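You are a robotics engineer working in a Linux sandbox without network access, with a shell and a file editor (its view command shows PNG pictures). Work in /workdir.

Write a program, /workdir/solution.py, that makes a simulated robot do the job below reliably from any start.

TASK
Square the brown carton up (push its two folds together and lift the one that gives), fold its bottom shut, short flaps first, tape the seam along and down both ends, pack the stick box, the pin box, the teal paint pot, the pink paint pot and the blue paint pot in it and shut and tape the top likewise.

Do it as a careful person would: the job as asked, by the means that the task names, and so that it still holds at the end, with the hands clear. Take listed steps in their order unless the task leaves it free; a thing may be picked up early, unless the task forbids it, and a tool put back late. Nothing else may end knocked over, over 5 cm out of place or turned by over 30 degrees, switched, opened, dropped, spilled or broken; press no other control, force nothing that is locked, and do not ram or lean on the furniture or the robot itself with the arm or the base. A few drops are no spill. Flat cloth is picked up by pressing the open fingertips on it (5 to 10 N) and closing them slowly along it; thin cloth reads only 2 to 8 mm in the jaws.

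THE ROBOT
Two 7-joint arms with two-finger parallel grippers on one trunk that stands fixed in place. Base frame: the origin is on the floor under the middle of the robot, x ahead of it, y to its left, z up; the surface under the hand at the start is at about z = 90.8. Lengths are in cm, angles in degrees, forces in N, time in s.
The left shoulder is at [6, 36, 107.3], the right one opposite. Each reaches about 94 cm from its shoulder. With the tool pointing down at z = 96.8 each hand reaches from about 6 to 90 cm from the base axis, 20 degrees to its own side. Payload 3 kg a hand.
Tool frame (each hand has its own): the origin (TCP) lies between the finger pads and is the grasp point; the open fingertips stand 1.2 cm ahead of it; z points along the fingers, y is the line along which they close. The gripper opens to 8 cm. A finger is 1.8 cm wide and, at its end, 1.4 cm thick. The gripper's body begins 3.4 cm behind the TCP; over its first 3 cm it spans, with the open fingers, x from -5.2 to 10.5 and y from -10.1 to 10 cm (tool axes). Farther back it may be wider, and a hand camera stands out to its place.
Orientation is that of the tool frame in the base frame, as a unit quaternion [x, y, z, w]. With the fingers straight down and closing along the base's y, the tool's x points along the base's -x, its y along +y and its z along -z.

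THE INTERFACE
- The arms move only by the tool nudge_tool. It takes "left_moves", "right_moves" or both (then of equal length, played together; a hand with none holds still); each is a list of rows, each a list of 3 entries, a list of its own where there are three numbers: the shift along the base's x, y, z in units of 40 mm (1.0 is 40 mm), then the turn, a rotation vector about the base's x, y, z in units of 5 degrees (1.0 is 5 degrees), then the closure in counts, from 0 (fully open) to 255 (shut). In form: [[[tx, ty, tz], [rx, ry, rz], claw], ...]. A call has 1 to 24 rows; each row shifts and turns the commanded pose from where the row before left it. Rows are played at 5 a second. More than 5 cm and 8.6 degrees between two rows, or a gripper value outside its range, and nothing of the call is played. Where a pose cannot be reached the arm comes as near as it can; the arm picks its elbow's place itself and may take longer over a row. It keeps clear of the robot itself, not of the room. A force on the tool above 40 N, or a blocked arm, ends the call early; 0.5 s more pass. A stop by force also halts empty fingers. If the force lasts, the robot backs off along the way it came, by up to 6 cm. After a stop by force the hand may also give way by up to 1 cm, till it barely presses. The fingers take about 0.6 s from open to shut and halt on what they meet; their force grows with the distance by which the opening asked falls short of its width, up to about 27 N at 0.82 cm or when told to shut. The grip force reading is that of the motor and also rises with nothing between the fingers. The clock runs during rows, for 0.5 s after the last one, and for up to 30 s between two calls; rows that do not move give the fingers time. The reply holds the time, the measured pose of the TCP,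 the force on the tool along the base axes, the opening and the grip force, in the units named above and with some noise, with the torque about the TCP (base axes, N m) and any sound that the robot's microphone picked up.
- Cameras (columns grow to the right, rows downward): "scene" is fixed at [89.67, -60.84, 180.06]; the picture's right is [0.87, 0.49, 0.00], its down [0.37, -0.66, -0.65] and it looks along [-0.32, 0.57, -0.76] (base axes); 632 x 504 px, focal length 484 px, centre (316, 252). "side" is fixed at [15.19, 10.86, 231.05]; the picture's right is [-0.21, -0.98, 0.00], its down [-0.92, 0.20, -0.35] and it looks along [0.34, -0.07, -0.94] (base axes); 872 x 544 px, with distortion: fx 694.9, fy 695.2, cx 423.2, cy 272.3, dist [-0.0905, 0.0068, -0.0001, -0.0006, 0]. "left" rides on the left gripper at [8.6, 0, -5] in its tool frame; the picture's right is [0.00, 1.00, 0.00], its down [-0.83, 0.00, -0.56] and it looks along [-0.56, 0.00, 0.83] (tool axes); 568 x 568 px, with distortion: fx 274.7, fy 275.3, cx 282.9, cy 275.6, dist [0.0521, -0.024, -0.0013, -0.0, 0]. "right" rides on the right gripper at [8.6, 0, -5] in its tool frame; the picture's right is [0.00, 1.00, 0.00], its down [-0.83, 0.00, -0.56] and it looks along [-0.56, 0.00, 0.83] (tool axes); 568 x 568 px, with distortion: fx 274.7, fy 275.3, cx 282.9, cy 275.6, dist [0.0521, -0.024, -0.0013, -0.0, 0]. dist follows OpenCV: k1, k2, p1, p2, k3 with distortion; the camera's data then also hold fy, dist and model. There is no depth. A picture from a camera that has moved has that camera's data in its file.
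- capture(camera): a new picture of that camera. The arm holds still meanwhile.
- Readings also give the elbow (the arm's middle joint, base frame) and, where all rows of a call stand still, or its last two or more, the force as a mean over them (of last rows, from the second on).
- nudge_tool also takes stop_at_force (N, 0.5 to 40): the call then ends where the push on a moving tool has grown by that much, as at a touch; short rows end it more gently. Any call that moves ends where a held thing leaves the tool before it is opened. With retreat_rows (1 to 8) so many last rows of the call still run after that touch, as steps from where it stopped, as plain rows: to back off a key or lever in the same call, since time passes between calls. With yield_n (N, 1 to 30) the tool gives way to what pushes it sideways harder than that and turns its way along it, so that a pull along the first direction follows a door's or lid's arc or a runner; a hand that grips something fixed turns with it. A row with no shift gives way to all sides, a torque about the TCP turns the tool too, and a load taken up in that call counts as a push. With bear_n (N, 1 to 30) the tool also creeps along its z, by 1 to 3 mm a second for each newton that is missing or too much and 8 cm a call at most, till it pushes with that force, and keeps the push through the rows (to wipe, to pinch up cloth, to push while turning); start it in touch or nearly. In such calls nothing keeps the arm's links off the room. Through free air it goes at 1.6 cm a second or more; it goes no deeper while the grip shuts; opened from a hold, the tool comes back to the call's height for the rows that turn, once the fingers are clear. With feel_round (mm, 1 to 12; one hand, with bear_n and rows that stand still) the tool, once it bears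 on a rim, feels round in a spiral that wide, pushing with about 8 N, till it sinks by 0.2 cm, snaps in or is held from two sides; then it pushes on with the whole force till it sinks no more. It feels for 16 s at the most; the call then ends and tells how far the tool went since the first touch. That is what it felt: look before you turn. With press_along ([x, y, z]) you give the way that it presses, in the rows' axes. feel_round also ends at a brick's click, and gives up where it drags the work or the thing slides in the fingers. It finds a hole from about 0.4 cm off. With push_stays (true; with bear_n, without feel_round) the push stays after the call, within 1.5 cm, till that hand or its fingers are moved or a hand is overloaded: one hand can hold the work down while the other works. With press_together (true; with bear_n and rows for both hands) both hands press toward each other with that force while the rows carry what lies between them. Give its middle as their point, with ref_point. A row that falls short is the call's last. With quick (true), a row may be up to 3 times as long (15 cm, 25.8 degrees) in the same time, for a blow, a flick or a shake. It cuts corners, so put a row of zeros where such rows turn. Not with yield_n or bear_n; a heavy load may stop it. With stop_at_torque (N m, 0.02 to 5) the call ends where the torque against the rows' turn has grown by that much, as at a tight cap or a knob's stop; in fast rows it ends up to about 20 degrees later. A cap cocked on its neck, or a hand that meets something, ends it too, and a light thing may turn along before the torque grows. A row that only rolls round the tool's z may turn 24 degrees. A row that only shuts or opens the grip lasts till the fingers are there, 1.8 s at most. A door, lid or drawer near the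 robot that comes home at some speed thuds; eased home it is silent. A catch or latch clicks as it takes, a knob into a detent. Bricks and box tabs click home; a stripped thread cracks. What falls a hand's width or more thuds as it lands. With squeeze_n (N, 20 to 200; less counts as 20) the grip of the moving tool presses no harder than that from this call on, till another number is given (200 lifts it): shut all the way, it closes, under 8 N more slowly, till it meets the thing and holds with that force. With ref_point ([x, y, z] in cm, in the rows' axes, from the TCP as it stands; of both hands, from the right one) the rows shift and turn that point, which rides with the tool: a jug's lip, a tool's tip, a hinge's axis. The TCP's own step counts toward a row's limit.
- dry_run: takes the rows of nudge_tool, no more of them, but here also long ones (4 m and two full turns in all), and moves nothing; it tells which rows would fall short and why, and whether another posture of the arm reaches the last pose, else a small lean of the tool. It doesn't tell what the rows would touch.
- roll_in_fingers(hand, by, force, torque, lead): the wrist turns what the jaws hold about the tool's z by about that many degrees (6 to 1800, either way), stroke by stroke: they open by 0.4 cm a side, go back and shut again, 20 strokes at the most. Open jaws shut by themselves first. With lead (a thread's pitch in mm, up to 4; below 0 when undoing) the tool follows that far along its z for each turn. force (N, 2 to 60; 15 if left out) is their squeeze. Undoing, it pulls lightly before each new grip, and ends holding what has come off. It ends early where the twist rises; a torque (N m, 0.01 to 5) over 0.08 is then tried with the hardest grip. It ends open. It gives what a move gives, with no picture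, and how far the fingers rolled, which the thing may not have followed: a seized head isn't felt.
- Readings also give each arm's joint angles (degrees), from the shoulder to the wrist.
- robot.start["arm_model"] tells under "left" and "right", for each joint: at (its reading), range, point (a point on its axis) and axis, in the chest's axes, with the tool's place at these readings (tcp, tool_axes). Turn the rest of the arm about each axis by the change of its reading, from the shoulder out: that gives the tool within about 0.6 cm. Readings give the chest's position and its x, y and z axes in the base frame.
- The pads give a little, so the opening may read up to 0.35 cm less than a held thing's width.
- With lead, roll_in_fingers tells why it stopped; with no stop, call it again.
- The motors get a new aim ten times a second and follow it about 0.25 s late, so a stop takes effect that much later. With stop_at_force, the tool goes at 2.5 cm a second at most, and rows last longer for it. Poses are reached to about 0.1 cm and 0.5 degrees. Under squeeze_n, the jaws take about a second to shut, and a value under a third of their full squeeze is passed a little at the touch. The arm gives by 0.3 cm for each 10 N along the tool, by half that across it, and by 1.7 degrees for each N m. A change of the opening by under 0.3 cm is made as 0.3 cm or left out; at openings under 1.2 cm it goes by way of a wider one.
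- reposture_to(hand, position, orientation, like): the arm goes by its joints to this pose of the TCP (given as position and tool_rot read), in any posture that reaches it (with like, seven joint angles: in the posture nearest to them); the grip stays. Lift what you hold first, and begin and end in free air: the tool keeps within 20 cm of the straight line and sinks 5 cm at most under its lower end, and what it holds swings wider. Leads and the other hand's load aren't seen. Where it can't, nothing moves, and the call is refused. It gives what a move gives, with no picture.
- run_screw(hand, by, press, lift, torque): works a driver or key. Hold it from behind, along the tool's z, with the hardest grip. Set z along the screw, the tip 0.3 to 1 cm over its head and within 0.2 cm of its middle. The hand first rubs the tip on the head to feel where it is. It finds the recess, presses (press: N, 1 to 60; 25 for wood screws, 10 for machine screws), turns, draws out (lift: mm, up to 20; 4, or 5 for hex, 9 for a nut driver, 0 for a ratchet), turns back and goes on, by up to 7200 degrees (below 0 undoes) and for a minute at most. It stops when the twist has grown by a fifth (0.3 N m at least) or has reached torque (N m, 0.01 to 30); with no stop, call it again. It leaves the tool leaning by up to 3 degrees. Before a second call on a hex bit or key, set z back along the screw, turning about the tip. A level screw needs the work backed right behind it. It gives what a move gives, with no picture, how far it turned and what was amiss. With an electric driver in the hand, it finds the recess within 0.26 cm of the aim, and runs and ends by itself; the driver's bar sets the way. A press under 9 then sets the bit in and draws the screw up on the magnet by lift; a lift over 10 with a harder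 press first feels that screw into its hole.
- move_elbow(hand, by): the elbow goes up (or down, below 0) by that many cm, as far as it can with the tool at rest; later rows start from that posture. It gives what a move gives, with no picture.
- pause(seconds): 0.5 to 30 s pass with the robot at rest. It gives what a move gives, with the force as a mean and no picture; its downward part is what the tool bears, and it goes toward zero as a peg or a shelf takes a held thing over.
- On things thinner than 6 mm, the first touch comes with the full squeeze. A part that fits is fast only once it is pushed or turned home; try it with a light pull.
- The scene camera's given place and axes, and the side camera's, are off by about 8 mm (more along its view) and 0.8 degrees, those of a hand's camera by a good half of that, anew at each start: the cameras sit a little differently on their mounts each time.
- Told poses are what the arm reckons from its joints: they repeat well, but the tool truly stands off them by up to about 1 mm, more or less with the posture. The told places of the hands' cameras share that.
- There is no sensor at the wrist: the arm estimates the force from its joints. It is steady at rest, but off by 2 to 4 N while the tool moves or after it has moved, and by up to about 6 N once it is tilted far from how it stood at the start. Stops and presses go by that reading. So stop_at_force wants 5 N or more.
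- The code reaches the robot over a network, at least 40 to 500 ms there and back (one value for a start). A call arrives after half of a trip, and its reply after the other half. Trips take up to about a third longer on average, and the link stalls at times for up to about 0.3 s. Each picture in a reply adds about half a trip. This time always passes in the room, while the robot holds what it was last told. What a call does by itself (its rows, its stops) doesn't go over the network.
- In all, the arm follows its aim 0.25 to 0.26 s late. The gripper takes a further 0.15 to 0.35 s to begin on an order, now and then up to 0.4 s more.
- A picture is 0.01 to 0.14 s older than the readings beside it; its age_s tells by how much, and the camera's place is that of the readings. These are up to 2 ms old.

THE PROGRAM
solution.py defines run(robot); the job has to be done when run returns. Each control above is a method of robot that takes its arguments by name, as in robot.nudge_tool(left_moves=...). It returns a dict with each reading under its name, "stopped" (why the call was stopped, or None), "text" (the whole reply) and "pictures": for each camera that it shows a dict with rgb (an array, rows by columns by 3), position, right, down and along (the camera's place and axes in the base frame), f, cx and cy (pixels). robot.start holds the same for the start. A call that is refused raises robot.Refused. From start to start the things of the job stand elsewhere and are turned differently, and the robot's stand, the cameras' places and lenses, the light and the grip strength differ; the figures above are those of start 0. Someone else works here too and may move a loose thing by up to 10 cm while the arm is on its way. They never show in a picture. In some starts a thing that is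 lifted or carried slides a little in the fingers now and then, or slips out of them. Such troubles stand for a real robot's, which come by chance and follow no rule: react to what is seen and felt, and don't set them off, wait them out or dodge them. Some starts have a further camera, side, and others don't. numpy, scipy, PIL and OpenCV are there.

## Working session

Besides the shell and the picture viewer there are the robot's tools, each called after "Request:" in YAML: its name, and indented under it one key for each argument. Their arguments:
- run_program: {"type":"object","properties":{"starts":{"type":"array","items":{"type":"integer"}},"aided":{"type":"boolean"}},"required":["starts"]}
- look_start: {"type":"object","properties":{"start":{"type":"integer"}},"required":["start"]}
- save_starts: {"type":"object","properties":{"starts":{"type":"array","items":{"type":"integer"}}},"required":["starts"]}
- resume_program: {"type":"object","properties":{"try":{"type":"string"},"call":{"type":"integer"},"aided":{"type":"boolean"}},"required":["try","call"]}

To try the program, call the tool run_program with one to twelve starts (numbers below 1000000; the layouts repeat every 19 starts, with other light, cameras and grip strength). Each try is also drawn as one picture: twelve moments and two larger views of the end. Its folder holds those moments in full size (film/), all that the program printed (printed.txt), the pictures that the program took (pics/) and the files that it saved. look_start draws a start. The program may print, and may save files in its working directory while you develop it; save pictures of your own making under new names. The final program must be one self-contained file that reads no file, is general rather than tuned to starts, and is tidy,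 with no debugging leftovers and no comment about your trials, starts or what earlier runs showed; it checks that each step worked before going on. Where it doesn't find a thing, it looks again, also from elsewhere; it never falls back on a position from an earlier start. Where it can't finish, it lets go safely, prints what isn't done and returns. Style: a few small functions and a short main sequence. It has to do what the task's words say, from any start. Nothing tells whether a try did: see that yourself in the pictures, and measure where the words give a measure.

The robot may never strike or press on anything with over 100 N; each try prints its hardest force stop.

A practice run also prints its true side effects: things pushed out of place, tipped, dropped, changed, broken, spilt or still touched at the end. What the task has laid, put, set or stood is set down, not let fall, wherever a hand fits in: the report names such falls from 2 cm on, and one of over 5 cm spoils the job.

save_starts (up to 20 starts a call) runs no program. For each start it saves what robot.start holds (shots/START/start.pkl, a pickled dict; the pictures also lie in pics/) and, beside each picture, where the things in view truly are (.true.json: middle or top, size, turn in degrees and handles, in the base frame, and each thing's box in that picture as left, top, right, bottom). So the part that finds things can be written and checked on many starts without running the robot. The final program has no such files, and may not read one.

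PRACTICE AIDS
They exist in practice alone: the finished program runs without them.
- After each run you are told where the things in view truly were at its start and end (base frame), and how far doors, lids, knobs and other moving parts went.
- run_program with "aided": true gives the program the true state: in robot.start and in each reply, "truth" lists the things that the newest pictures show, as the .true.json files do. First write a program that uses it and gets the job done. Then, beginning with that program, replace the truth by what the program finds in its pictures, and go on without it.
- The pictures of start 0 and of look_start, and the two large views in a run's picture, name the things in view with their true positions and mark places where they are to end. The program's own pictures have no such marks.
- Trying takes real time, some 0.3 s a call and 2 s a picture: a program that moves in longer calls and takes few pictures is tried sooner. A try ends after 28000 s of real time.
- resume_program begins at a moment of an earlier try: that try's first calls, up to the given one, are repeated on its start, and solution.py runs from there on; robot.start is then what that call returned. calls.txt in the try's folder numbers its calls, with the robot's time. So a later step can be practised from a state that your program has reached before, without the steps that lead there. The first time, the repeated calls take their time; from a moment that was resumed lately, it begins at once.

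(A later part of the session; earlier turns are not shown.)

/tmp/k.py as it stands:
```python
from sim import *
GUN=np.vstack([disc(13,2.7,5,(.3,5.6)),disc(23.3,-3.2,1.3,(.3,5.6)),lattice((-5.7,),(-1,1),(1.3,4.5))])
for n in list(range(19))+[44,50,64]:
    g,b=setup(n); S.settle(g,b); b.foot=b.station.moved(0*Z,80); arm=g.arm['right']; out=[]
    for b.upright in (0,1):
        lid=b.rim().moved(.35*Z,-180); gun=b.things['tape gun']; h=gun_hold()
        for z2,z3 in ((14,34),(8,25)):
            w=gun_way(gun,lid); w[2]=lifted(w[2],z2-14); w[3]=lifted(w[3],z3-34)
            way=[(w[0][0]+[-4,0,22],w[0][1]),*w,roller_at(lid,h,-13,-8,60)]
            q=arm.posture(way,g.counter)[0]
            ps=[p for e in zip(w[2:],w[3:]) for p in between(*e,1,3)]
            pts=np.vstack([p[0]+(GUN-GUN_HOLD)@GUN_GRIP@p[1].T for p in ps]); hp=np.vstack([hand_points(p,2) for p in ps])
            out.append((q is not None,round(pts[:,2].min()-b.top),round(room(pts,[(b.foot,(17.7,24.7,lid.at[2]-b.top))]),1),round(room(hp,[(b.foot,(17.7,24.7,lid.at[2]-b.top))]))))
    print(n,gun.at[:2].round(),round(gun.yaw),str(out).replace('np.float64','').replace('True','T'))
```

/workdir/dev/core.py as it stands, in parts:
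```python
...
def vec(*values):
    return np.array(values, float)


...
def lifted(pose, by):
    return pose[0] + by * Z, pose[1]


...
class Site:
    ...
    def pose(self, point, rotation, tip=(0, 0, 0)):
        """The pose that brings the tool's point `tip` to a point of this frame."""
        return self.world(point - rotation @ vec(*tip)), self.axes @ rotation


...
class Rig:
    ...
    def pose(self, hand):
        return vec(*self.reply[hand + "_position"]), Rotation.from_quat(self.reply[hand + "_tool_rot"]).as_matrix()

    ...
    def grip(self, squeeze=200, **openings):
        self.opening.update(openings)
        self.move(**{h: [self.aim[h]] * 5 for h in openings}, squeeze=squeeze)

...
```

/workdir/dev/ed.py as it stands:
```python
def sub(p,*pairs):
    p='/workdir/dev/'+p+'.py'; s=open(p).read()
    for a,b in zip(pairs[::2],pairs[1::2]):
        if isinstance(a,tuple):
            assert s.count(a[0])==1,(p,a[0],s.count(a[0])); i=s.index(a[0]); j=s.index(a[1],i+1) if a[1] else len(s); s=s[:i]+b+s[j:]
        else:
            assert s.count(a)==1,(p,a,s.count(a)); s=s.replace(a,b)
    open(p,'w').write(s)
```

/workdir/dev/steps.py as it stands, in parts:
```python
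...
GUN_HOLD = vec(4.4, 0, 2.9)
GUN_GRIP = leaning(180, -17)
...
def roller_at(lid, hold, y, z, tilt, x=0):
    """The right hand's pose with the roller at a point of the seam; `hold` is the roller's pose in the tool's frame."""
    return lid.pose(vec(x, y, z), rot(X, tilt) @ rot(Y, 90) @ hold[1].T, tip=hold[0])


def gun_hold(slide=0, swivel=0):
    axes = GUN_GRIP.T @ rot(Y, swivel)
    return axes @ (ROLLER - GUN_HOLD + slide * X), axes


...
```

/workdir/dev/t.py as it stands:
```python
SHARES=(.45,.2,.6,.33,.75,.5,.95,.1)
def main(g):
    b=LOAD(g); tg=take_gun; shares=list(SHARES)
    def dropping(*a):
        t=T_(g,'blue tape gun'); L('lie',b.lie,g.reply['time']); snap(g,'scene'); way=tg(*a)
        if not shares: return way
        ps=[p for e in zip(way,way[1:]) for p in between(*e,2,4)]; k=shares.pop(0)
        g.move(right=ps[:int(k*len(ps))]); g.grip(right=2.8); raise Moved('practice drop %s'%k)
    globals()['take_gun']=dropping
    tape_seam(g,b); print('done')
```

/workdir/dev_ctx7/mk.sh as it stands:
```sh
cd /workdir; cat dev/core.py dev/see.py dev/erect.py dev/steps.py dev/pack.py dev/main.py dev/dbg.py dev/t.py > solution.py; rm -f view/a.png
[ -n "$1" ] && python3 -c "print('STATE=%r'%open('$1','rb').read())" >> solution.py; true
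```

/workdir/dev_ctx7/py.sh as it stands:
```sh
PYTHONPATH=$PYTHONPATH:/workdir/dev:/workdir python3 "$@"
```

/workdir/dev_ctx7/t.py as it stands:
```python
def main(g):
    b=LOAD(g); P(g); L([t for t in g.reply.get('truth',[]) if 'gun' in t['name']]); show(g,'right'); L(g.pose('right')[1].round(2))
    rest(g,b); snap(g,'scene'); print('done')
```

```bash
cd /workdir && grep "Look\|see tape\|^lie" runs/079*/log.txt | grep -B1 "Look\|^lie" | grep -v '^--' | cut -c1-70; cat > dev/scenes.py <<'E'
import cv2,glob,sys,numpy as np
f=sorted(glob.glob('/workdir/runs/%s*/pics/*scene.png'%sys.argv[1]),key=lambda f:int(f.split('/')[-1].split('_')[0]))[1:]
ims=[cv2.resize(cv2.imread(k)[200:,200:],(288,203),interpolation=cv2.INTER_AREA) for k in f]; ims+=[ims[0]*0]*(-len(ims)%5)
cv2.imwrite('/workdir/view/a.png',np.vstack([np.hstack(ims[i:i+5]) for i in range(0,len(ims),5)]))
E
python3 dev/scenes.py 079
```

```text
lie face up 960.3
  see tape gun [ 73.1 -38.4  13.9] 0.69 err [-0.04  0.21]
Looking again: stopped in row 4 (right hand): the held thing left the 
  see tape gun [ 72.6 -39.5  15.5] 0.86 err [ 0.15 -0.14]
lie face up 993.2
  see tape gun [ 72.5 -39.3  13.9] 0.70 err [-0.02  0.14]
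Looking again: practice drop 0.2.
  see tape gun [ 65.4 -41.7   7.2] 0.86 err [ 0.16 -0.14]
lie face up 1026.1
  see tape gun [ 65.2 -41.4   5.9] 0.67 err [0.   0.16]
Looking again: practice drop 0.6.
  see tape gun [ 81.9 -46.7 -14.1] 0.87 err [-0.4   0.34]
lie on edge 1068.8
Looking again: the tape gun has been laid anew.
  see tape gun [ 84.  -35.1 -16.6] 0.58 err [-1.19  0.45]
lie face up 1104.7
Looking again: the tape gun isn't where it was.
  see tape gun [ 85.2 -35.5 162.5] 0.93 err [-0.03  0.08]
lie face up 1129.9
Looking again: the tape gun has been laid anew.
  see tape gun [ 85.2 -35.5 162.5] 0.93 err [-0.02  0.08]
lie face up 1161.5
  see tape gun [ 84.9 -35.7 165.5] 0.68 err [-0.25 -0.06]
Looking again: the tape gun has been laid anew.
  see tape gun [ 58.1 -37.1  -8.8] 0.91 err [-0.2  -0.01]
lie face down 1251.9
Looking again: the tape gun has been laid anew.
  see tape gun [ 58.1 -37.1  -8.8] 0.91 err [-0.22 -0.03]
lie face down 1281.6
  see tape gun [ 58.8 -37.4  -6.2] 0.71 err [ 0.51 -0.25]
Looking again: the tape gun has been laid anew.
  see tape gun [ 58.  -37.4  -7.5] 1.00 err [-0.03 -0.12]
lie face up 1367.1
  see tape gun [ 58.1 -37.1  -9. ] 0.62 err [0.14 0.24]
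Looking again: practice drop 0.33.
```

View /workdir/view/a.png

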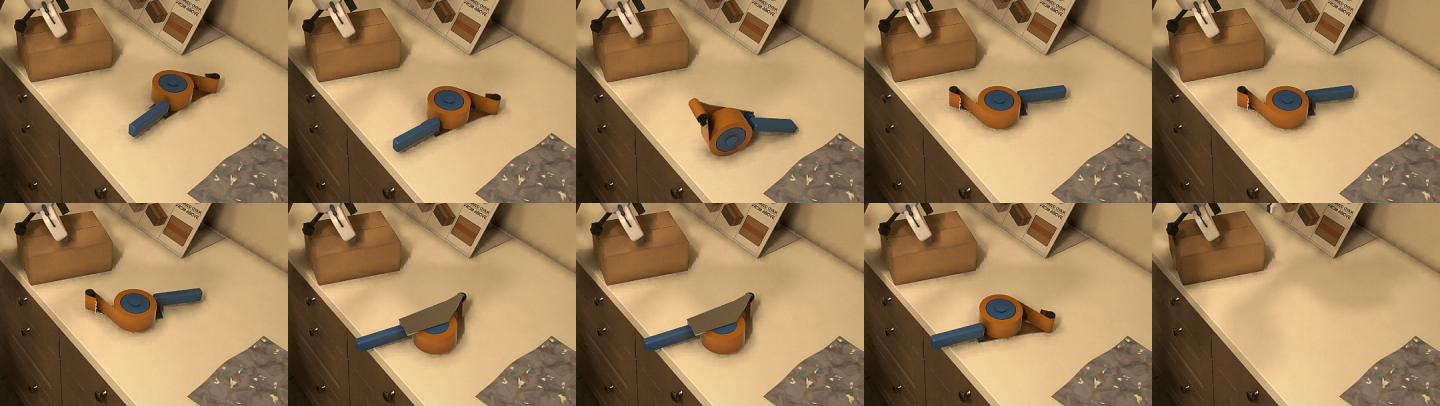

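```bash
cd /workdir && cat > /tmp/e.py <<'E'
from ed import sub
sub('steps', ('    way = [gun.pose(GUN_HOLD + shift, GUN_GRIP)', '\n\ndef grip_handle'), '''    grip, hanging = gun.pose(GUN_HOLD, GUN_GRIP), vec(lid.at[0] + 3, lid.at[1] - 34, gun.at[2] + 29)
    return [grip, lifted(grip, 3), (0.65 * grip[0] + 0.35 * hanging, grip[1]), (hanging, roller_at(lid, gun_hold(), 0, 0, 20)[1]),
            *(roller_at(lid, gun_hold(), 15.5, 3, 22, x) for x in (14, 0))]
''')
E
sh dev/py.sh /tmp/e.py; cp dev/t_all.py dev/t.py; sh dev/mk.sh; sed -i 's/((14,34),(8,25))/((14,34),)/' /tmp/k.py; sh dev/py.sh /tmp/k.py | paste - -
```

```text
0 [ 71. -42.] 14 [(T, 6, (3.1), 16), (T, 6, (3.1), 17)]	1 [ 68. -27.] 9 [(T, 6, (3.1), 12), (T, 6, (3.1), 13)]
2 [ 66. -50.] 8 [(T, 6, (3.1), 17), (T, 6, (3.1), 17)]	3 [ 69. -52.] 5 [(T, 6, (3.1), 17), (T, 6, (3.1), 17)]
4 [ 68. -44.] 11 [(T, 6, (3.1), 17), (T, 6, (3.1), 17)]	5 [ 69. -37.] 15 [(T, 6, (3.1), 13), (T, 6, (3.1), 15)]
6 [ 68. -51.] 8 [(T, 6, (3.1), 17), (T, 6, (3.1), 17)]	7 [ 72. -41.] 12 [(T, 6, (3.1), 15), (T, 6, (3.1), 16)]
8 [ 73. -35.] 12 [(T, 6, (3.1), 13), (T, 6, (3.1), 14)]	9 [ 75. -26.] 13 [(T, 6, (3.1), 10), (T, 6, (3.1), 12)]
10 [ 76. -32.] 14 [(T, 6, (3.1), 13), (T, 6, (3.1), 14)]	11 [ 73. -40.] 14 [(T, 6, (3.1), 14), (T, 6, (3.1), 15)]
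12 [ 66. -36.] 9 [(T, 6, (3.1), 14), (T, 6, (3.1), 15)]	13 [ 73. -38.] 15 [(T, 6, (3.1), 13), (T, 6, (3.1), 14)]
14 [ 69. -37.] 12 [(T, 6, (3.1), 13), (T, 6, (3.1), 15)]	15 [ 66. -36.] 12 [(T, 6, (3.1), 14), (T, 6, (3.1), 15)]
16 [ 65. -52.] 5 [(T, 6, (3.1), 17), (T, 6, (3.1), 17)]	17 [ 77. -39.] 14 [(T, 6, (3.1), 13), (T, 6, (3.1), 14)]
18 [ 72. -43.] 13 [(T, 6, (3.1), 16), (T, 6, (3.1), 17)]	44 [ 62. -37.] 7 [(T, 6, (3.1), 14), (T, 6, (3.1), 16)]
50 [ 76. -45.] 7 [(T, 6, (3.1), 17), (T, 6, (3.1), 17)]	64 [ 68. -39.] 11 [(T, 6, (3.1), 14), (T, 6, (3.1), 16)]
```

Request:
run_program:
  starts: [114,116,117,120,121,123,126,132,34,50]
  aided: true

```text
start 114: the program ran to its end; ended at 1695 s after 829 calls; force stops 0; side effects: none; picture: runs/080_start114/film.png
truly, at the start (base frame, cm): brown carton middle [66.3, 1.0, 91.1], turned -75.0 degrees; stick box middle [94.7, 32.3, 92.3], turned 92.0 degrees; brown carton inside top [62.0, -0.2, 99.8], turned -75.0 degrees; pin box middle [59.1, 40.4, 92.7], turned -40.0 degrees; teal paint pot middle [84.8, 22.1, 92.9], turned 164.0 degrees; pink paint pot middle [66.9, 24.6, 92.9], turned 101.0 degrees; blue paint pot middle [60.4, -39.7, 92.9], turned -161.0 degrees; brown carton back bottom flap middle [61.8, -17.9, 92.1], turned to 0.0 degrees (shut 90.0, open 0.0); brown carton back wall middle [70.8, -15.4, 92.1], turned to 178.0 degrees (shut 90.0, open 0.0); brown carton right wall middle [71.8, -18.8, 91.4], turned to 2.0 degrees (shut 90.0, open 0.0); brown carton front bottom flap middle [57.3, -1.5, 91.1], turned to 0.0 degrees (shut 90.0, open 0.0); brown carton back top flap middle [79.9, -12.9, 92.1], turned to 0.0 degrees (shut 90.0, open 0.0); brown carton left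 bottom flap middle [56.7, 2.0, 91.8], turned to 0.0 degrees (shut 90.0, open 0.0); brown carton right top flap middle [80.4, -16.4, 91.4], turned to -0.0 degrees (shut 90.0, open 0.0); brown carton left wall middle [65.4, 4.4, 91.8], turned to 2.0 degrees (shut 90.0, open 0.0); blue tape gun middle [81.0, -38.2, 93.8], turned 15.0 degrees
truly, at the end (base frame, cm): brown carton middle [53.8, -4.1, 96.1], turned 90.0 degrees; stick box middle [95.6, 32.3, 92.3], turned 92.0 degrees; brown carton inside top [62.5, -4.1, 91.7], turned 90.0 degrees; pin box middle [58.9, 5.0, 93.4], turned -178.0 degrees; teal paint pot middle [65.6, 5.1, 93.6], turned -17.0 degrees; pink paint pot middle [59.5, -12.8, 93.6], turned 98.0 degrees; blue paint pot middle [65.9, -12.5, 93.6], turned -159.0 degrees; brown carton right top flap middle [62.5, 8.3, 105.1], turned to -0.0 degrees (shut 90.0, open 0.0); brown carton left top flap middle [62.5, -16.1, 105.1], turned to 0.0 degrees (shut 90.0, open 0.0); brown carton front top flap middle [53.3, -4.1, 105.5], turned to -6.8 degrees (shut 90.0, open 0.0); brown carton back top flap middle [71.7, -3.7, 105.5], turned to -6.7 degrees (shut 90.0, open 0.0); brown carton right wall middle [62.6, 8.3, 96.1], turned to 88.5 degrees (shut 90.0, open 0.0); brown carton left wall middle [62.5, -16.1, 96.1], turned to 88.5 degrees (shut 90.0, open 0.0); brown carton right bottom flap middle [62.6, 4.0, 91.5], turned to 89.8 degrees (shut 90.0, open 0.0); brown carton left bottom flap middle [62.4, -11.8, 91.5], turned to 89.8 degrees (shut 90.0, open 0.0); brown carton back wall middle [71.2, -3.7, 96.1], turned to 91.5 degrees (shut 90.0, open 0.0)
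truly, parts that move: brown carton back bottom flap turns from 90 (shut) to 0 (open) degrees: 0 at the start, -0.1 to 90.3 on the way, 90.1 at the end; brown carton back wall turns from 90 (shut) to 0 (open) degrees: 178 at the start, 86.2 to 178 on the way, 91.5 at the end; brown carton right wall turns from 90 (shut) to 0 (open) degrees: 2 at the start, 2 to 93.8 on the way, 88.5 at the end; brown carton front bottom flap turns from 90 (shut) to 0 (open) degrees: 0 at the start, -0.2 to 90.3 on the way, 90.1 at the end; brown carton back top flap turns from 90 (shut) to 0 (open) degrees: 0 at the start, -6.7 to 2.6 on the way, -6.7 at the end; brown carton left bottom flap turns from 90 (shut) to 0 (open) degrees: 0 at the start, -0.4 to 128.8 on the way, 89.8 at the end; brown carton right top flap turns from 90 (shut) to 0 (open) degrees: -0 at the start, -0 to -0 on the way, -0 at the end; brown carton left wall turns from 90 (shut) to 0 (open) degrees: 2 at the start, 2 to 93.8 on the way, 88.5 at the end
Looking again: the blue paint pot has been moved.
Looking again: the stick box has been moved.
Looking again: the stick box has been moved.
Looking again: the stick box has been moved.
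Looking again: the stick box has been moved.
Looking again: the stick box has been moved.
Looking again: the stick box has been moved.
Looking again: the stick box has been moved.
Looking again: the stick box has been moved.
Looking again: the stick box has been moved.
Looking again: the stick box has been moved.
Looking again: the stick box has been moved.
Looking again: the stick box has been moved.
Looking again: the stick box has been moved.
Looking again: the stick box has been moved.
Looking again: the stick box has been moved.
Looking again: the stick box has been moved.
Looking again: the stick box has been moved.
FAILED 1693.4 too many attempts [('pack', 1419), ('keep_at', 657)]

start 116: the program ran to its end; ended at 1085 s after 455 calls; force stops 0; side effects: none; picture: runs/080_start116/film.png
truly, at the start (base frame, cm): brown carton middle [66.1, -6.8, 90.9], turned -100.0 degrees; stick box middle [70.0, 14.6, 92.1], turned -17.0 degrees; brown carton inside top [61.7, -6.1, 99.5], turned -100.0 degrees; pin box middle [71.9, 29.9, 92.5], turned 176.0 degrees; teal paint pot middle [86.1, 15.7, 92.7], turned -52.0 degrees; pink paint pot middle [60.6, 25.1, 92.7], turned -104.0 degrees; blue paint pot middle [54.1, -40.3, 92.7], turned 85.0 degrees; brown carton back bottom flap middle [54.0, -22.0, 91.8], turned to 0.0 degrees (shut 90.0, open 0.0); brown carton right bottom flap middle [53.8, -25.5, 91.2], turned to -0.0 degrees (shut 90.0, open 0.0); brown carton back wall middle [63.3, -23.6, 91.8], turned to 178.0 degrees (shut 90.0, open 0.0); brown carton right wall middle [62.7, -27.1, 91.2], turned to 2.0 degrees (shut 90.0, open 0.0); brown carton front bottom flap middle [56.9, -5.3, 90.9], turned to 0.0 degrees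 (shut 90.0, open 0.0); brown carton left bottom flap middle [57.8, -1.9, 91.6], turned to 0.0 degrees (shut 90.0, open 0.0); brown carton back top flap middle [72.5, -25.2, 91.8], turned to 0.0 degrees (shut 90.0, open 0.0); brown carton right top flap middle [71.5, -28.6, 91.2], turned to -0.0 degrees (shut 90.0, open 0.0); brown carton left wall middle [66.7, -3.4, 91.6], turned to 2.0 degrees (shut 90.0, open 0.0)
truly, at the end (base frame, cm): brown carton middle [64.6, -12.4, 95.9], turned 170.0 degrees; stick box middle [65.8, -4.1, 92.4], turned -100.0 degrees; brown carton inside top [66.1, -3.9, 91.5], turned 170.0 degrees; pin box middle [56.6, -5.6, 93.2], turned -99.0 degrees; teal paint pot middle [74.4, -8.1, 93.4], turned -154.0 degrees; pink paint pot middle [57.6, 0.9, 93.4], turned 152.0 degrees; blue paint pot middle [75.1, -2.4, 93.4], turned -37.0 degrees; brown carton front top flap middle [65.4, -8.1, 101.0], turned to 90.2 degrees (shut 90.0, open 0.0); brown carton back top flap middle [66.4, 0.5, 101.0], turned to 90.3 degrees (shut 90.0, open 0.0); brown carton right top flap middle [58.1, -2.3, 100.6], turned to 90.0 degrees (shut 90.0, open 0.0); brown carton back wall middle [67.1, 4.8, 95.9], turned to 91.8 degrees (shut 90.0, open 0.0); brown carton left top flap middle [73.6, -5.3, 100.6], turned to 90.0 degrees (shut 90.0, open 0.0); brown carton right wall middle [53.9, -1.7, 95.9], turned to 88.2 degrees (shut 90.0, open 0.0); brown carton front bottom flap middle [65.4, -8.1, 90.9], turned to 90.0 degrees (shut 90.0, open 0.0); brown carton back bottom flap middle [66.4, 0.5, 90.9], turned to 90.0 degrees (shut 90.0, open 0.0); brown carton left wall middle [77.9, -5.9, 95.9], turned to 88.2 degrees (shut 90.0, open 0.0)
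truly, parts that move: brown carton back bottom flap turns from 90 (shut) to 0 (open) degrees: 0 at the start, -0.2 to 90.3 on the way, 90 at the end; brown carton right bottom flap turns from 90 (shut) to 0 (open) degrees: -0 at the start, -0 to 128.3 on the way, 89.7 at the end; brown carton back wall turns from 90 (shut) to 0 (open) degrees: 178 at the start, 86.8 to 178 on the way, 91.8 at the end; brown carton right wall turns from 90 (shut) to 0 (open) degrees: 2 at the start, 2 to 93.2 on the way, 88.2 at the end; brown carton front bottom flap turns from 90 (shut) to 0 (open) degrees: 0 at the start, -0.4 to 90.3 on the way, 90 at the end; brown carton left bottom flap turns from 90 (shut) to 0 (open) degrees: 0 at the start, 0 to 127.8 on the way, 89.7 at the end; brown carton back top flap turns from 90 (shut) to 0 (open) degrees: 0 at the start, -6.6 to 90.3 on the way, 90.3 at the end; brown carton right top flap turns from 90 (shut) to 0 (open) degrees: -0 at the start, -0 to 128.1 on the way, 90 at the end
done

start 117: the program ran to its end; ended at 1253 s after 538 calls; force stops 0; side effects: none; picture: runs/080_start117/film.png
truly, at the start (base frame, cm): stick box middle [89.1, 21.3, 93.2], turned -83.0 degrees; brown carton inside top [73.9, -8.0, 100.7], turned -118.0 degrees; pin box middle [75.9, 10.6, 93.6], turned 10.0 degrees; teal paint pot middle [71.3, 29.8, 93.8], turned 136.0 degrees; pink paint pot middle [65.7, 18.3, 93.8], turned 85.0 degrees; blue paint pot middle [56.6, -43.3, 93.8], turned -15.0 degrees; brown carton right bottom flap middle [60.3, -23.9, 92.3], turned to -0.0 degrees (shut 90.0, open 0.0); brown carton back wall middle [69.8, -25.1, 93.0], turned to 178.0 degrees (shut 90.0, open 0.0);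 brown carton back bottom flap middle [61.6, -20.6, 93.0], turned to 0.0 degrees (shut 90.0, open 0.0); brown carton back top flap middle [78.1, -29.5, 93.0], turned to 0.0 degrees (shut 90.0, open 0.0); brown carton front bottom flap middle [69.6, -5.6, 92.0], turned to 0.0 degrees (shut 90.0, open 0.0); blue tape gun middle [78.2, -49.2, 94.7], turned 5.0 degrees; brown carton left bottom flap middle [71.6, -2.7, 92.7], turned to 0.0 degrees (shut 90.0, open 0.0); brown carton left wall middle [79.5, -7.0, 92.7], turned to 2.0 degrees (shut 90.0, open 0.0); brown carton front top flap middle [86.1, -14.5, 92.0], turned to 0.0 degrees (shut 90.0, open 0.0); brown carton left top flap middle [87.4, -11.2, 92.7], turned to 0.0 degrees (shut 90.0, open 0.0)
truly, at the end (base frame, cm): brown carton middle [65.5, -12.2, 97.1], turned 169.0 degrees; stick box middle [67.0, -3.6, 93.6], turned 80.0 degrees; brown carton inside top [67.1, -3.7, 92.6], turned 169.0 degrees; pin box middle [57.4, -5.7, 94.4], turned 79.0 degrees; teal paint pot middle [75.1, -8.8, 94.6], turned 0.0 degrees; pink paint pot middle [58.7, 1.4, 94.6], turned -8.0 degrees; blue paint pot middle [76.2, -1.9, 94.6], turned 65.0 degrees; brown carton front top flap middle [66.3, -8.0, 102.1], turned to 90.2 degrees (shut 90.0, open 0.0); brown carton back top flap middle [67.7, 0.6, 102.1], turned to 90.3 degrees (shut 90.0, open 0.0); brown carton right top flap middle [59.3, -2.2, 101.7], turned to 90.0 degrees (shut 90.0, open 0.0); brown carton back wall middle [68.5, 4.9, 97.1], turned to 90.7 degrees (shut 90.0, open 0.0); brown carton left top flap middle [74.7, -5.2, 101.7], turned to 90.0 degrees (shut 90.0, open 0.0); brown carton right wall middle [55.0, -1.4, 97.1], turned to 89.3 degrees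 (shut 90.0, open 0.0); brown carton front bottom flap middle [66.3, -8.0, 92.0], turned to 90.0 degrees (shut 90.0, open 0.0); brown carton back bottom flap middle [67.7, 0.6, 92.0], turned to 90.0 degrees (shut 90.0, open 0.0); brown carton left wall middle [79.0, -6.0, 97.1], turned to 89.3 degrees (shut 90.0, open 0.0)
truly, parts that move: brown carton right bottom flap turns from 90 (shut) to 0 (open) degrees: -0 at the start, -0.2 to 129.2 on the way, 89.8 at the end; brown carton back wall turns from 90 (shut) to 0 (open) degrees: 178 at the start, 86.7 to 178 on the way, 90.7 at the end; brown carton back bottom flap turns from 90 (shut) to 0 (open) degrees: 0 at the start, -0.2 to 90.3 on the way, 90 at the end; brown carton back top flap turns from 90 (shut) to 0 (open) degrees: 0 at the start, -6.7 to 90.3 on the way, 90.3 at the end; brown carton front bottom flap turns from 90 (shut) to 0 (open) degrees: 0 at the start, -0.4 to 90.3 on the way, 90 at the end; brown carton left bottom flap turns from 90 (shut) to 0 (open) degrees: 0 at the start, -0.1 to 127.6 on the way, 89.7 at the end; brown carton left wall turns from 90 (shut) to 0 (open) degrees: 2 at the start, 2 to 93.3 on the way, 89.3 at the end; brown carton front top flap turns from 90 (shut) to 0 (open) degrees: 0 at the start, -7.8 to 90.3 on the way, 90.2 at the end
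Looking again: the carton has been moved.
Looking again: the stick box has been moved.
done

start 120: the program ran to its end; ended at 1156 s after 502 calls; force stops 0; side effects: none; picture: runs/080_start120/film.png
truly, at the start (base frame, cm): brown carton middle [67.1, 10.9, 91.4], turned -90.0 degrees; stick box middle [82.3, 36.2, 92.6], turned 1.0 degrees; brown carton inside top [62.6, 10.9, 100.1], turned -90.0 degrees; pin box middle [64.7, 48.5, 93.0], turned -5.0 degrees; teal paint pot middle [86.7, 28.2, 93.2], turned -58.0 degrees; pink paint pot middle [85.9, 15.1, 93.2], turned -87.0 degrees; blue paint pot middle [50.5, -34.2, 93.2], turned 129.0 degrees; brown carton right bottom flap middle [58.1, -9.6, 91.7], turned to -0.0 degrees (shut 90.0, open 0.0); brown carton right wall middle [67.1, -9.6, 91.7], turned to 2.0 degrees (shut 90.0, open 0.0); brown carton back bottom flap middle [57.7, -6.1, 92.4], turned to 0.0 degrees (shut 90.0, open 0.0); brown carton back wall middle [67.1, -6.1, 92.4], turned to 178.0 degrees (shut 90.0, open 0.0); brown carton right top flap middle [76.1, -9.6, 91.7], turned to -0.0 degrees (shut 90.0, open 0.0); brown carton back top flap middle [76.5, -6.1, 92.4], turned to 0.0 degrees (shut 90.0, open 0.0); blue tape gun middle [72.4, -32.5, 94.1], turned 8.0 degrees; brown carton left bottom flap middle [58.1, 14.4, 92.1], turned to 0.0 degrees (shut 90.0, open 0.0); brown carton left wall middle [67.1, 14.4, 92.1], turned to 2.0 degrees (shut 90.0, open 0.0)
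truly, at the end (base frame, cm): brown carton middle [64.9, -9.9, 96.4], turned 169.0 degrees; stick box middle [66.2, -1.2, 93.0], turned -101.0 degrees; brown carton inside top [66.5, -1.4, 92.0], turned 169.0 degrees; teal paint pot middle [58.2, 3.8, 93.9], turned 17.0 degrees; pink paint pot middle [74.5, -5.9, 93.9], turned 17.0 degrees; blue paint pot middle [75.6, 0.4, 93.9], turned 34.0 degrees; brown carton front top flap middle [65.7, -5.7, 101.5], turned to 90.2 degrees (shut 90.0, open 0.0); brown carton back top flap middle [66.8, 3.0, 101.5], turned to 90.3 degrees (shut 90.0, open 0.0); brown carton right top flap middle [58.6, 0.2, 101.1], turned to 90.0 degrees (shut 90.0, open 0.0); brown carton back wall middle [67.6, 7.2, 96.4], turned to 91.8 degrees (shut 90.0, open 0.0); brown carton left top flap middle [74.0, -2.9, 101.1], turned to 90.0 degrees (shut 90.0, open 0.0); brown carton right wall middle [54.3, 0.9, 96.4], turned to 88.2 degrees (shut 90.0, open 0.0); blue tape gun middle [73.0, -32.8, 94.1], turned 5.0 degrees; brown carton front bottom flap middle [65.7, -5.7, 91.4], turned to 90.0 degrees (shut 90.0, open 0.0); brown carton back bottom flap middle [66.8, 3.0, 91.4], turned to 90.0 degrees (shut 90.0, open 0.0); brown carton left wall middle [78.3, -3.6, 96.4], turned to 88.2 degrees (shut 90.0, open 0.0)
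truly, parts that move: brown carton right bottom flap turns from 90 (shut) to 0 (open) degrees: -0 at the start, -0.3 to 129.2 on the way, 89.7 at the end; brown carton right wall turns from 90 (shut) to 0 (open) degrees: 2 at the start, 2 to 92.9 on the way, 88.2 at the end; brown carton back bottom flap turns from 90 (shut) to 0 (open) degrees: 0 at the start, -0.2 to 90.3 on the way, 90 at the end; brown carton back wall turns from 90 (shut) to 0 (open) degrees: 178 at the start, 87.1 to 178 on the way, 91.8 at the end; brown carton right top flap turns from 90 (shut) to 0 (open) degrees: -0 at the start, -0.9 to 128.5 on the way, 90 at the end; brown carton back top flap turns from 90 (shut) to 0 (open) degrees: 0 at the start, -6.9 to 90.3 on the way, 90.3 at the end; brown carton left bottom flap turns from 90 (shut) to 0 (open) degrees: 0 at the start, -0.8 to 128.3 on the way, 89.7 at the end; brown carton left wall turns from 90 (shut) to 0 (open) degrees: 2 at the start, 2 to 92.9 on the way, 88.2 at the end
Looking again: the fingers met something above the pink paint pot.
Looking again: stopped in row 5 (left hand): the held thing left the tool; the commanded pose is now the measured one.
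done

start 121: the program ran to its end; ended at 1051 s after 457 calls; force stops 0; side effects: none; picture: runs/080_start121/film.png
truly, at the start (base frame, cm): brown carton middle [73.9, 4.2, 91.9], turned -87.0 degrees; stick box middle [98.2, 33.6, 93.2], turned -19.0 degrees; brown carton inside top [69.4, 4.0, 100.6], turned -87.0 degrees; pin box middle [74.6, 34.5, 93.6], turned -92.0 degrees; teal paint pot middle [76.3, 21.2, 93.8], turned -82.0 degrees; pink paint pot middle [68.6, 20.0, 93.8], turned 90.0 degrees; blue paint pot middle [61.1, -35.8, 93.8], turned -29.0 degrees; brown carton back bottom flap middle [65.3, -13.2, 92.9], turned to 0.0 degrees (shut 90.0, open 0.0); brown carton right bottom flap middle [65.8, -16.7, 92.2], turned to -0.0 degrees (shut 90.0, open 0.0); brown carton back wall middle [74.6, -12.7, 92.9], turned to 178.0 degrees (shut 90.0, open 0.0); brown carton right wall middle [74.8, -16.3, 92.2], turned to 2.0 degrees (shut 90.0, open 0.0); brown carton back top flap middle [84.0, -12.3, 92.9], turned to 0.0 degrees (shut 90.0, open 0.0); brown carton right top flap middle [83.8, -15.9, 92.2], turned to -0.0 degrees (shut 90.0, open 0.0); brown carton front bottom flap middle [64.5, 3.8, 91.9], turned to 0.0 degrees (shut 90.0, open 0.0); brown carton left bottom flap middle [64.7, 7.3, 92.6], turned to 0.0 degrees (shut 90.0, open 0.0); brown carton left wall middle [73.7, 7.7, 92.6], turned to 2.0 degrees (shut 90.0, open 0.0)
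truly, at the end (base frame, cm): brown carton middle [65.0, -12.6, 97.0], turned 169.0 degrees; stick box middle [66.4, -4.1, 93.5], turned -101.0 degrees; brown carton inside top [66.6, -4.0, 92.5], turned 169.0 degrees; pin box middle [56.9, -6.0, 94.3], turned -100.0 degrees; teal paint pot middle [74.5, -9.0, 94.5], turned -2.0 degrees; pink paint pot middle [57.8, 0.6, 94.5], turned -6.0 degrees; blue paint pot middle [75.7, -2.2, 94.5], turned -130.0 degrees; brown carton front top flap middle [65.8, -8.3, 102.1], turned to 90.2 degrees (shut 90.0, open 0.0); brown carton back top flap middle [66.9, 0.3, 102.1], turned to 90.3 degrees (shut 90.0, open 0.0); brown carton right top flap middle [58.6, -2.4, 101.7], turned to 90.0 degrees (shut 90.0, open 0.0); brown carton back wall middle [67.7, 4.6, 97.0], turned to 91.7 degrees (shut 90.0, open 0.0); brown carton left top flap middle [74.1, -5.6, 101.7], turned to 90.0 degrees (shut 90.0, open 0.0); brown carton right wall middle [54.4, -1.7, 97.0], turned to 88.2 degrees (shut 90.0, open 0.0); brown carton front bottom flap middle [65.8, -8.3, 91.9], turned to 90.0 degrees (shut 90.0, open 0.0); brown carton back bottom flap middle [66.9, 0.3, 91.9], turned to 90.0 degrees (shut 90.0, open 0.0); brown carton left wall middle [78.3, -6.2, 97.0], turned to 88.2 degrees (shut 90.0, open 0.0)
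truly, parts that move: brown carton back bottom flap turns from 90 (shut) to 0 (open) degrees: 0 at the start, -0.4 to 90.3 on the way, 90 at the end; brown carton right bottom flap turns from 90 (shut) to 0 (open) degrees: -0 at the start, -0.9 to 127.2 on the way, 89.7 at the end; brown carton back wall turns from 90 (shut) to 0 (open) degrees: 178 at the start, 85.4 to 178 on the way, 91.7 at the end; brown carton right wall turns from 90 (shut) to 0 (open) degrees: 2 at the start, 2 to 94.6 on the way, 88.2 at the end; brown carton back top flap turns from 90 (shut) to 0 (open) degrees: 0 at the start, -6.6 to 90.3 on the way, 90.3 at the end; brown carton right top flap turns from 90 (shut) to 0 (open) degrees: -0 at the start, -0 to 132.4 on the way, 90 at the end; brown carton front bottom flap turns from 90 (shut) to 0 (open) degrees: 0 at the start, -0.2 to 90.3 on the way, 90 at the end; brown carton left bottom flap turns from 90 (shut) to 0 (open) degrees: 0 at the start, -0.7 to 130 on the way, 89.7 at the end
done

start 123: the program ran to its end; ended at 218 s after 105 calls; force stops 0; side effects: none; picture: runs/080_start123/film.png
truly, at the start (base frame, cm): brown carton middle [68.6, 16.9, 91.8], turned -72.0 degrees; stick box middle [93.8, 49.9, 93.0], turned -157.0 degrees; brown carton inside top [64.4, 15.5, 100.5], turned -72.0 degrees; pin box middle [78.2, 38.4, 93.4], turned 43.0 degrees; teal paint pot middle [69.1, 37.0, 93.6], turned 84.0 degrees; pink paint pot middle [63.0, 60.1, 93.6], turned -152.0 degrees; blue paint pot middle [61.3, -14.3, 93.6], turned 128.0 degrees; brown carton back bottom flap middle [64.8, -2.2, 92.8], turned to 0.0 degrees (shut 90.0, open 0.0); brown carton back wall middle [73.7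, 0.7, 92.8], turned to 178.0 degrees (shut 90.0, open 0.0); brown carton front bottom flap middle [59.7, 14.0, 91.8], turned to 0.0 degrees (shut 90.0, open 0.0); brown carton left bottom flap middle [59.0, 17.5, 92.5], turned to 0.0 degrees (shut 90.0, open 0.0); brown carton left wall middle [67.6, 20.2, 92.5], turned to 2.0 degrees (shut 90.0, open 0.0); brown carton back top flap middle [82.7, 3.5, 92.8], turned to 0.0 degrees (shut 90.0, open 0.0); brown carton right top flap middle [83.4, 0.0, 92.1], turned to -0.0 degrees (shut 90.0, open 0.0); brown carton left top flap middle [76.1, 22.9, 92.5], turned to 0.0 degrees (shut 90.0, open 0.0); blue tape gun middle [84.0, -22.0, 94.5], turned 13.0 degrees
truly, at the end (base frame, cm): brown carton middle [58.8, 4.3, 105.3], turned -89.0 degrees; stick box middle [93.8, 49.9, 93.0], turned -157.0 degrees; brown carton inside top [67.5, 4.3, 109.7], turned -89.0 degrees; pin box middle [78.2, 38.4, 93.4], turned 43.0 degrees; teal paint pot middle [66.1, 42.1, 93.6], turned 88.0 degrees; pink paint pot middle [63.0, 60.1, 93.6], turned -152.0 degrees; blue paint pot middle [64.1, -21.9, 93.6], turned 120.0 degrees; brown carton back bottom flap middle [76.2, 4.0, 114.7], turned to 0.0 degrees (shut 90.0, open 0.0); brown carton left bottom flap middle [67.3, 12.3, 111.6], turned to 67.1 degrees (shut 90.0, open 0.0); brown carton right bottom flap middle [67.7, -4.1, 111.6], turned to 67.6 degrees (shut 90.0, open 0.0); brown carton left wall middle [67.4, 16.3, 105.3], turned to 88.6 degrees (shut 90.0, open 0.0); brown carton back wall middle [76.2, 4.0, 105.3], turned to 91.4 degrees (shut 90.0, open 0.0); brown carton front bottom flap middle [58.8, 4.3, 114.7], turned to 0.2 degrees (shut 90.0, open 0.0); brown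 carton right wall middle [67.6, -8.0, 105.3], turned to 88.6 degrees (shut 90.0, open 0.0); brown carton left top flap middle [67.4, 16.3, 96.3], turned to 0.0 degrees (shut 90.0, open 0.0); brown carton back top flap middle [76.2, 4.0, 95.9], turned to 0.1 degrees (shut 90.0, open 0.0)
truly, parts that move: brown carton back bottom flap turns from 90 (shut) to 0 (open) degrees: 0 at the start, 0 to 0 on the way, 0 at the end; brown carton back wall turns from 90 (shut) to 0 (open) degrees: 178 at the start, 86 to 178 on the way, 91.4 at the end; brown carton front bottom flap turns from 90 (shut) to 0 (open) degrees: 0 at the start, 0 to 0.2 on the way, 0.2 at the end; brown carton left bottom flap turns from 90 (shut) to 0 (open) degrees: 0 at the start, -0.4 to 128.9 on the way, 67.1 at the end; brown carton left wall turns from 90 (shut) to 0 (open) degrees: 2 at the start, 2 to 94 on the way, 88.6 at the end; brown carton back top flap turns from 90 (shut) to 0 (open) degrees: 0 at the start, 0 to 0.1 on the way, 0.1 at the end; brown carton right top flap turns from 90 (shut) to 0 (open) degrees: -0 at the start, -0 to -0 on the way, -0 at the end; brown carton left top flap turns from 90 (shut) to 0 (open) degrees: 0 at the start, 0 to 0 on the way, 0 at the end
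FAILED 217.4 the right hand can't reach [ 67.  -5. 117.] [('fold_shut', 1409), ('turn_carton', 840), ('ready_both', 248), ('ready', 260)]

start 126: the program ran to its end; ended at 1241 s after 514 calls; force stops 0; side effects: none; picture: runs/080_start126/film.png
truly, at the start (base frame, cm): brown carton middle [73.4, 5.6, 91.7], turned -92.0 degrees; stick box middle [76.5, 46.0, 92.9], turned -47.0 degrees; brown carton inside top [68.9, 5.7, 100.3], turned -92.0 degrees; pin box middle [58.1, 50.3, 93.3], turned -114.0 degrees; teal paint pot middle [56.6, -2.6, 93.5], turned -56.0 degrees; pink paint pot middle [84.2, 23.8, 93.5], turned -4.0 degrees; blue paint pot middle [53.0, -28.2, 93.5], turned 51.0 degrees; brown carton right bottom flap middle [63.8, -14.6, 92.0], turned to -0.0 degrees (shut 90.0, open 0.0); brown carton back bottom flap middle [63.5, -11.1, 92.6], turned to 0.0 degrees (shut 90.0, open 0.0); brown carton right wall middle [72.7, -14.9, 92.0], turned to 2.0 degrees (shut 90.0, open 0.0); brown carton back wall middle [72.9, -11.4, 92.6], turned to 178.0 degrees (shut 90.0, open 0.0); blue tape gun middle [74.6, -32.6, 94.4], turned 9.0 degrees; brown carton right top flap middle [81.7, -15.2, 92.0], turned to -0.0 degrees (shut 90.0, open 0.0); brown carton back top flap middle [82.2, -11.7, 92.6], turned to 0.0 degrees (shut 90.0, open 0.0); brown carton front bottom flap middle [64.0, 5.9, 91.7], turned to 0.0 degrees (shut 90.0, open 0.0); brown carton left bottom flap middle [64.5, 9.4, 92.4], turned to 0.0 degrees (shut 90.0, open 0.0)
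truly, at the end (base frame, cm): brown carton middle [64.9, -10.2, 96.7], turned 170.0 degrees; stick box middle [66.1, -1.6, 93.2], turned 79.0 degrees; brown carton inside top [66.5, -1.6, 92.3], turned 170.0 degrees; pin box middle [56.8, -3.3, 94.0], turned -100.0 degrees; teal paint pot middle [74.3, -6.3, 94.2], turned -1.0 degrees; pink paint pot middle [58.1, 3.4, 94.2], turned 71.0 degrees; blue paint pot middle [75.9, 0.3, 94.2], turned -53.0 degrees; brown carton front top flap middle [65.7, -5.9, 101.8], turned to 90.2 degrees (shut 90.0, open 0.0); brown carton back top flap middle [66.8, 2.7, 101.8], turned to 90.3 degrees (shut 90.0, open 0.0); brown carton right top flap middle [58.5, -0.1, 101.4], turned to 90.0 degrees (shut 90.0, open 0.0); brown carton back wall middle [67.5, 7.0, 96.7], turned to 91.7 degrees (shut 90.0, open 0.0); brown carton left top flap middle [74.0, -3.1, 101.4], turned to 90.0 degrees (shut 90.0, open 0.0); brown carton right wall middle [54.2, 0.6, 96.7], turned to 88.3 degrees (shut 90.0, open 0.0); brown carton front bottom flap middle [65.7, -5.9, 91.7], turned to 90.0 degrees (shut 90.0, open 0.0); brown carton back bottom flap middle [66.8, 2.7, 91.7], turned to 90.0 degrees (shut 90.0, open 0.0); blue tape gun middle [74.0, -32.6, 94.4], turned 6.0 degrees
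truly, parts that move: brown carton right bottom flap turns from 90 (shut) to 0 (open) degrees: -0 at the start, -0.1 to 128.1 on the way, 89.7 at the end; brown carton back bottom flap turns from 90 (shut) to 0 (open) degrees: 0 at the start, 0 to 90.3 on the way, 90 at the end; brown carton right wall turns from 90 (shut) to 0 (open) degrees: 2 at the start, 2 to 94.1 on the way, 88.3 at the end; brown carton back wall turns from 90 (shut) to 0 (open) degrees: 178 at the start, 85.9 to 178 on the way, 91.7 at the end; brown carton right top flap turns from 90 (shut) to 0 (open) degrees: -0 at the start, -0.5 to 128.9 on the way, 90 at the end; brown carton back top flap turns from 90 (shut) to 0 (open) degrees: 0 at the start, -6.7 to 90.3 on the way, 90.3 at the end; brown carton front bottom flap turns from 90 (shut) to 0 (open) degrees: 0 at the start, 0 to 90.3 on the way, 90 at the end; brown carton left bottom flap turns from 90 (shut) to 0 (open) degrees: 0 at the start, -0.9 to 128.1 on the way, 89.7 at the end
Looking again: the teal paint pot has been moved.
Looking again: stopped in row 12 (left hand): the held thing left the tool; the commanded pose is now the measured one.
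done

start 132: the program ran to its end; ended at 1063 s after 484 calls; force stops 0; side effects: none; picture: runs/080_start132/film.png
truly, at the start (base frame, cm): brown carton middle [71.2, 15.8, 90.3], turned -83.0 degrees; stick box middle [97.6, 39.4, 91.5], turned -106.0 degrees; brown carton inside top [66.8, 15.2, 99.0], turned -83.0 degrees; pin box middle [75.2, 36.7, 91.9], turned 62.0 degrees; teal paint pot middle [52.9, 30.2, 92.1], turned 157.0 degrees; pink paint pot middle [65.0, 36.4, 92.1], turned -111.0 degrees; blue paint pot middle [61.0, -34.0, 92.1], turned -134.0 degrees; brown carton back bottom flap middle [64.0, -2.2, 91.3], turned to 0.0 degrees (shut 90.0, open 0.0); brown carton right bottom flap middle [64.9, -5.7, 90.6], turned to -0.0 degrees (shut 90.0, open 0.0); brown carton back wall middle [73.4, -1.1, 91.3], turned to 178.0 degrees (shut 90.0, open 0.0); brown carton right wall middle [73.8, -4.6, 90.6], turned to 2.0 degrees (shut 90.0, open 0.0); brown carton front bottom flap middle [61.9, 14.6, 90.3], turned to 0.0 degrees (shut 90.0, open 0.0); brown carton right top flap middle [82.7, -3.4, 90.6], turned to -0.0 degrees (shut 90.0, open 0.0); brown carton back top flap middle [82.7, 0.1, 91.3], turned to 0.0 degrees (shut 90.0, open 0.0); brown carton left bottom flap middle [61.9, 18.2, 91.0], turned to 0.0 degrees (shut 90.0, open 0.0); blue tape gun middle [81.9, -29.1, 93.0], turned 15.0 degrees
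truly, at the end (base frame, cm): brown carton middle [64.8, -7.7, 95.3], turned 169.0 degrees; stick box middle [66.3, 0.9, 91.9], turned 79.0 degrees; brown carton inside top [66.5, 0.8, 90.9], turned 169.0 degrees; pin box middle [56.9, -0.7, 92.6], turned 79.0 degrees; teal paint pot middle [74.2, -4.0, 92.8], turned -128.0 degrees; pink paint pot middle [58.0, 5.9, 92.8], turned 151.0 degrees; blue paint pot middle [75.5, 2.1, 92.8], turned 124.0 degrees; brown carton front top flap middle [65.6, -3.5, 100.4], turned to 90.2 degrees (shut 90.0, open 0.0); brown carton back top flap middle [66.8, 5.2, 100.4], turned to 90.3 degrees (shut 90.0, open 0.0); brown carton right top flap middle [58.5, 2.5, 100.0], turned to 90.0 degrees (shut 90.0, open 0.0); brown carton back wall middle [67.7, 9.4, 95.3], turned to 91.8 degrees (shut 90.0, open 0.0); brown carton left top flap middle [73.9, -0.8, 100.0], turned to 90.0 degrees (shut 90.0, open 0.0); brown carton right wall middle [54.3, 3.2, 95.3], turned to 88.2 degrees (shut 90.0, open 0.0); brown carton front bottom flap middle [65.6, -3.5, 90.3], turned to 90.0 degrees (shut 90.0, open 0.0); brown carton back bottom flap middle [66.8, 5.2, 90.3], turned to 90.0 degrees (shut 90.0, open 0.0); brown carton left wall middle [78.2, -1.5, 95.3], turned to 88.2 degrees (shut 90.0, open 0.0)
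truly, parts that move: brown carton back bottom flap turns from 90 (shut) to 0 (open) degrees: 0 at the start, -0.7 to 90.3 on the way, 90 at the end; brown carton right bottom flap turns from 90 (shut) to 0 (open) degrees: -0 at the start, -0 to 129.8 on the way, 89.7 at the end; brown carton back wall turns from 90 (shut) to 0 (open) degrees: 178 at the start, 85.5 to 178 on the way, 91.8 at the end; brown carton right wall turns from 90 (shut) to 0 (open) degrees: 2 at the start, 2 to 94.5 on the way, 88.2 at the end; brown carton front bottom flap turns from 90 (shut) to 0 (open) degrees: 0 at the start, -0.2 to 90.3 on the way, 90 at the end; brown carton right top flap turns from 90 (shut) to 0 (open) degrees: -0 at the start, -0 to 128.4 on the way, 90 at the end; brown carton back top flap turns from 90 (shut) to 0 (open) degrees: 0 at the start, -7 to 90.3 on the way, 90.3 at the end; brown carton left bottom flap turns from 90 (shut) to 0 (open) degrees: 0 at the start, -0.6 to 128 on the way, 89.7 at the end
Looking again: the pin box isn't in the fingers.
Looking again: the stick box has been moved.
done

start 34: the program ran to its end; ended at 1166 s after 469 calls; force stops 0; side effects: none; picture: runs/080_start34/film.png
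truly, at the start (base frame, cm): brown carton middle [65.3, 4.6, 92.1], turned -89.0 degrees; stick box middle [90.5, 24.3, 93.3], turned 85.0 degrees; brown carton inside top [60.9, 4.5, 100.7], turned -89.0 degrees; pin box middle [65.8, 38.6, 93.7], turned 161.0 degrees; teal paint pot middle [73.5, 24.7, 93.9], turned -79.0 degrees; pink paint pot middle [86.1, 40.1, 93.9], turned -57.0 degrees; blue paint pot middle [56.8, -28.9, 93.9], turned -143.0 degrees; brown carton back bottom flap middle [56.4, -12.6, 93.1], turned to 0.0 degrees (shut 90.0, open 0.0); brown carton right bottom flap middle [56.8, -16.1, 92.4], turned to -0.0 degrees (shut 90.0, open 0.0); brown carton back wall middle [65.7, -12.4, 93.1], turned to 178.0 degrees (shut 90.0, open 0.0); brown carton right wall middle [65.8, -15.9, 92.4], turned to 2.0 degrees (shut 90.0, open 0.0); brown carton front bottom flap middle [55.9, 4.4, 92.1], turned to 0.0 degrees (shut 90.0, open 0.0); brown carton left bottom flap middle [56.3, 7.9, 92.8], turned to 0.0 degrees (shut 90.0, open 0.0); brown carton left wall middle [65.2, 8.1, 92.8], turned to 2.0 degrees (shut 90.0, open 0.0); brown carton back top flap middle [75.1, -12.2, 93.1], turned to 0.0 degrees (shut 90.0, open 0.0); brown carton right top flap middle [74.8, -15.7, 92.4], turned to -0.0 degrees (shut 90.0, open 0.0)
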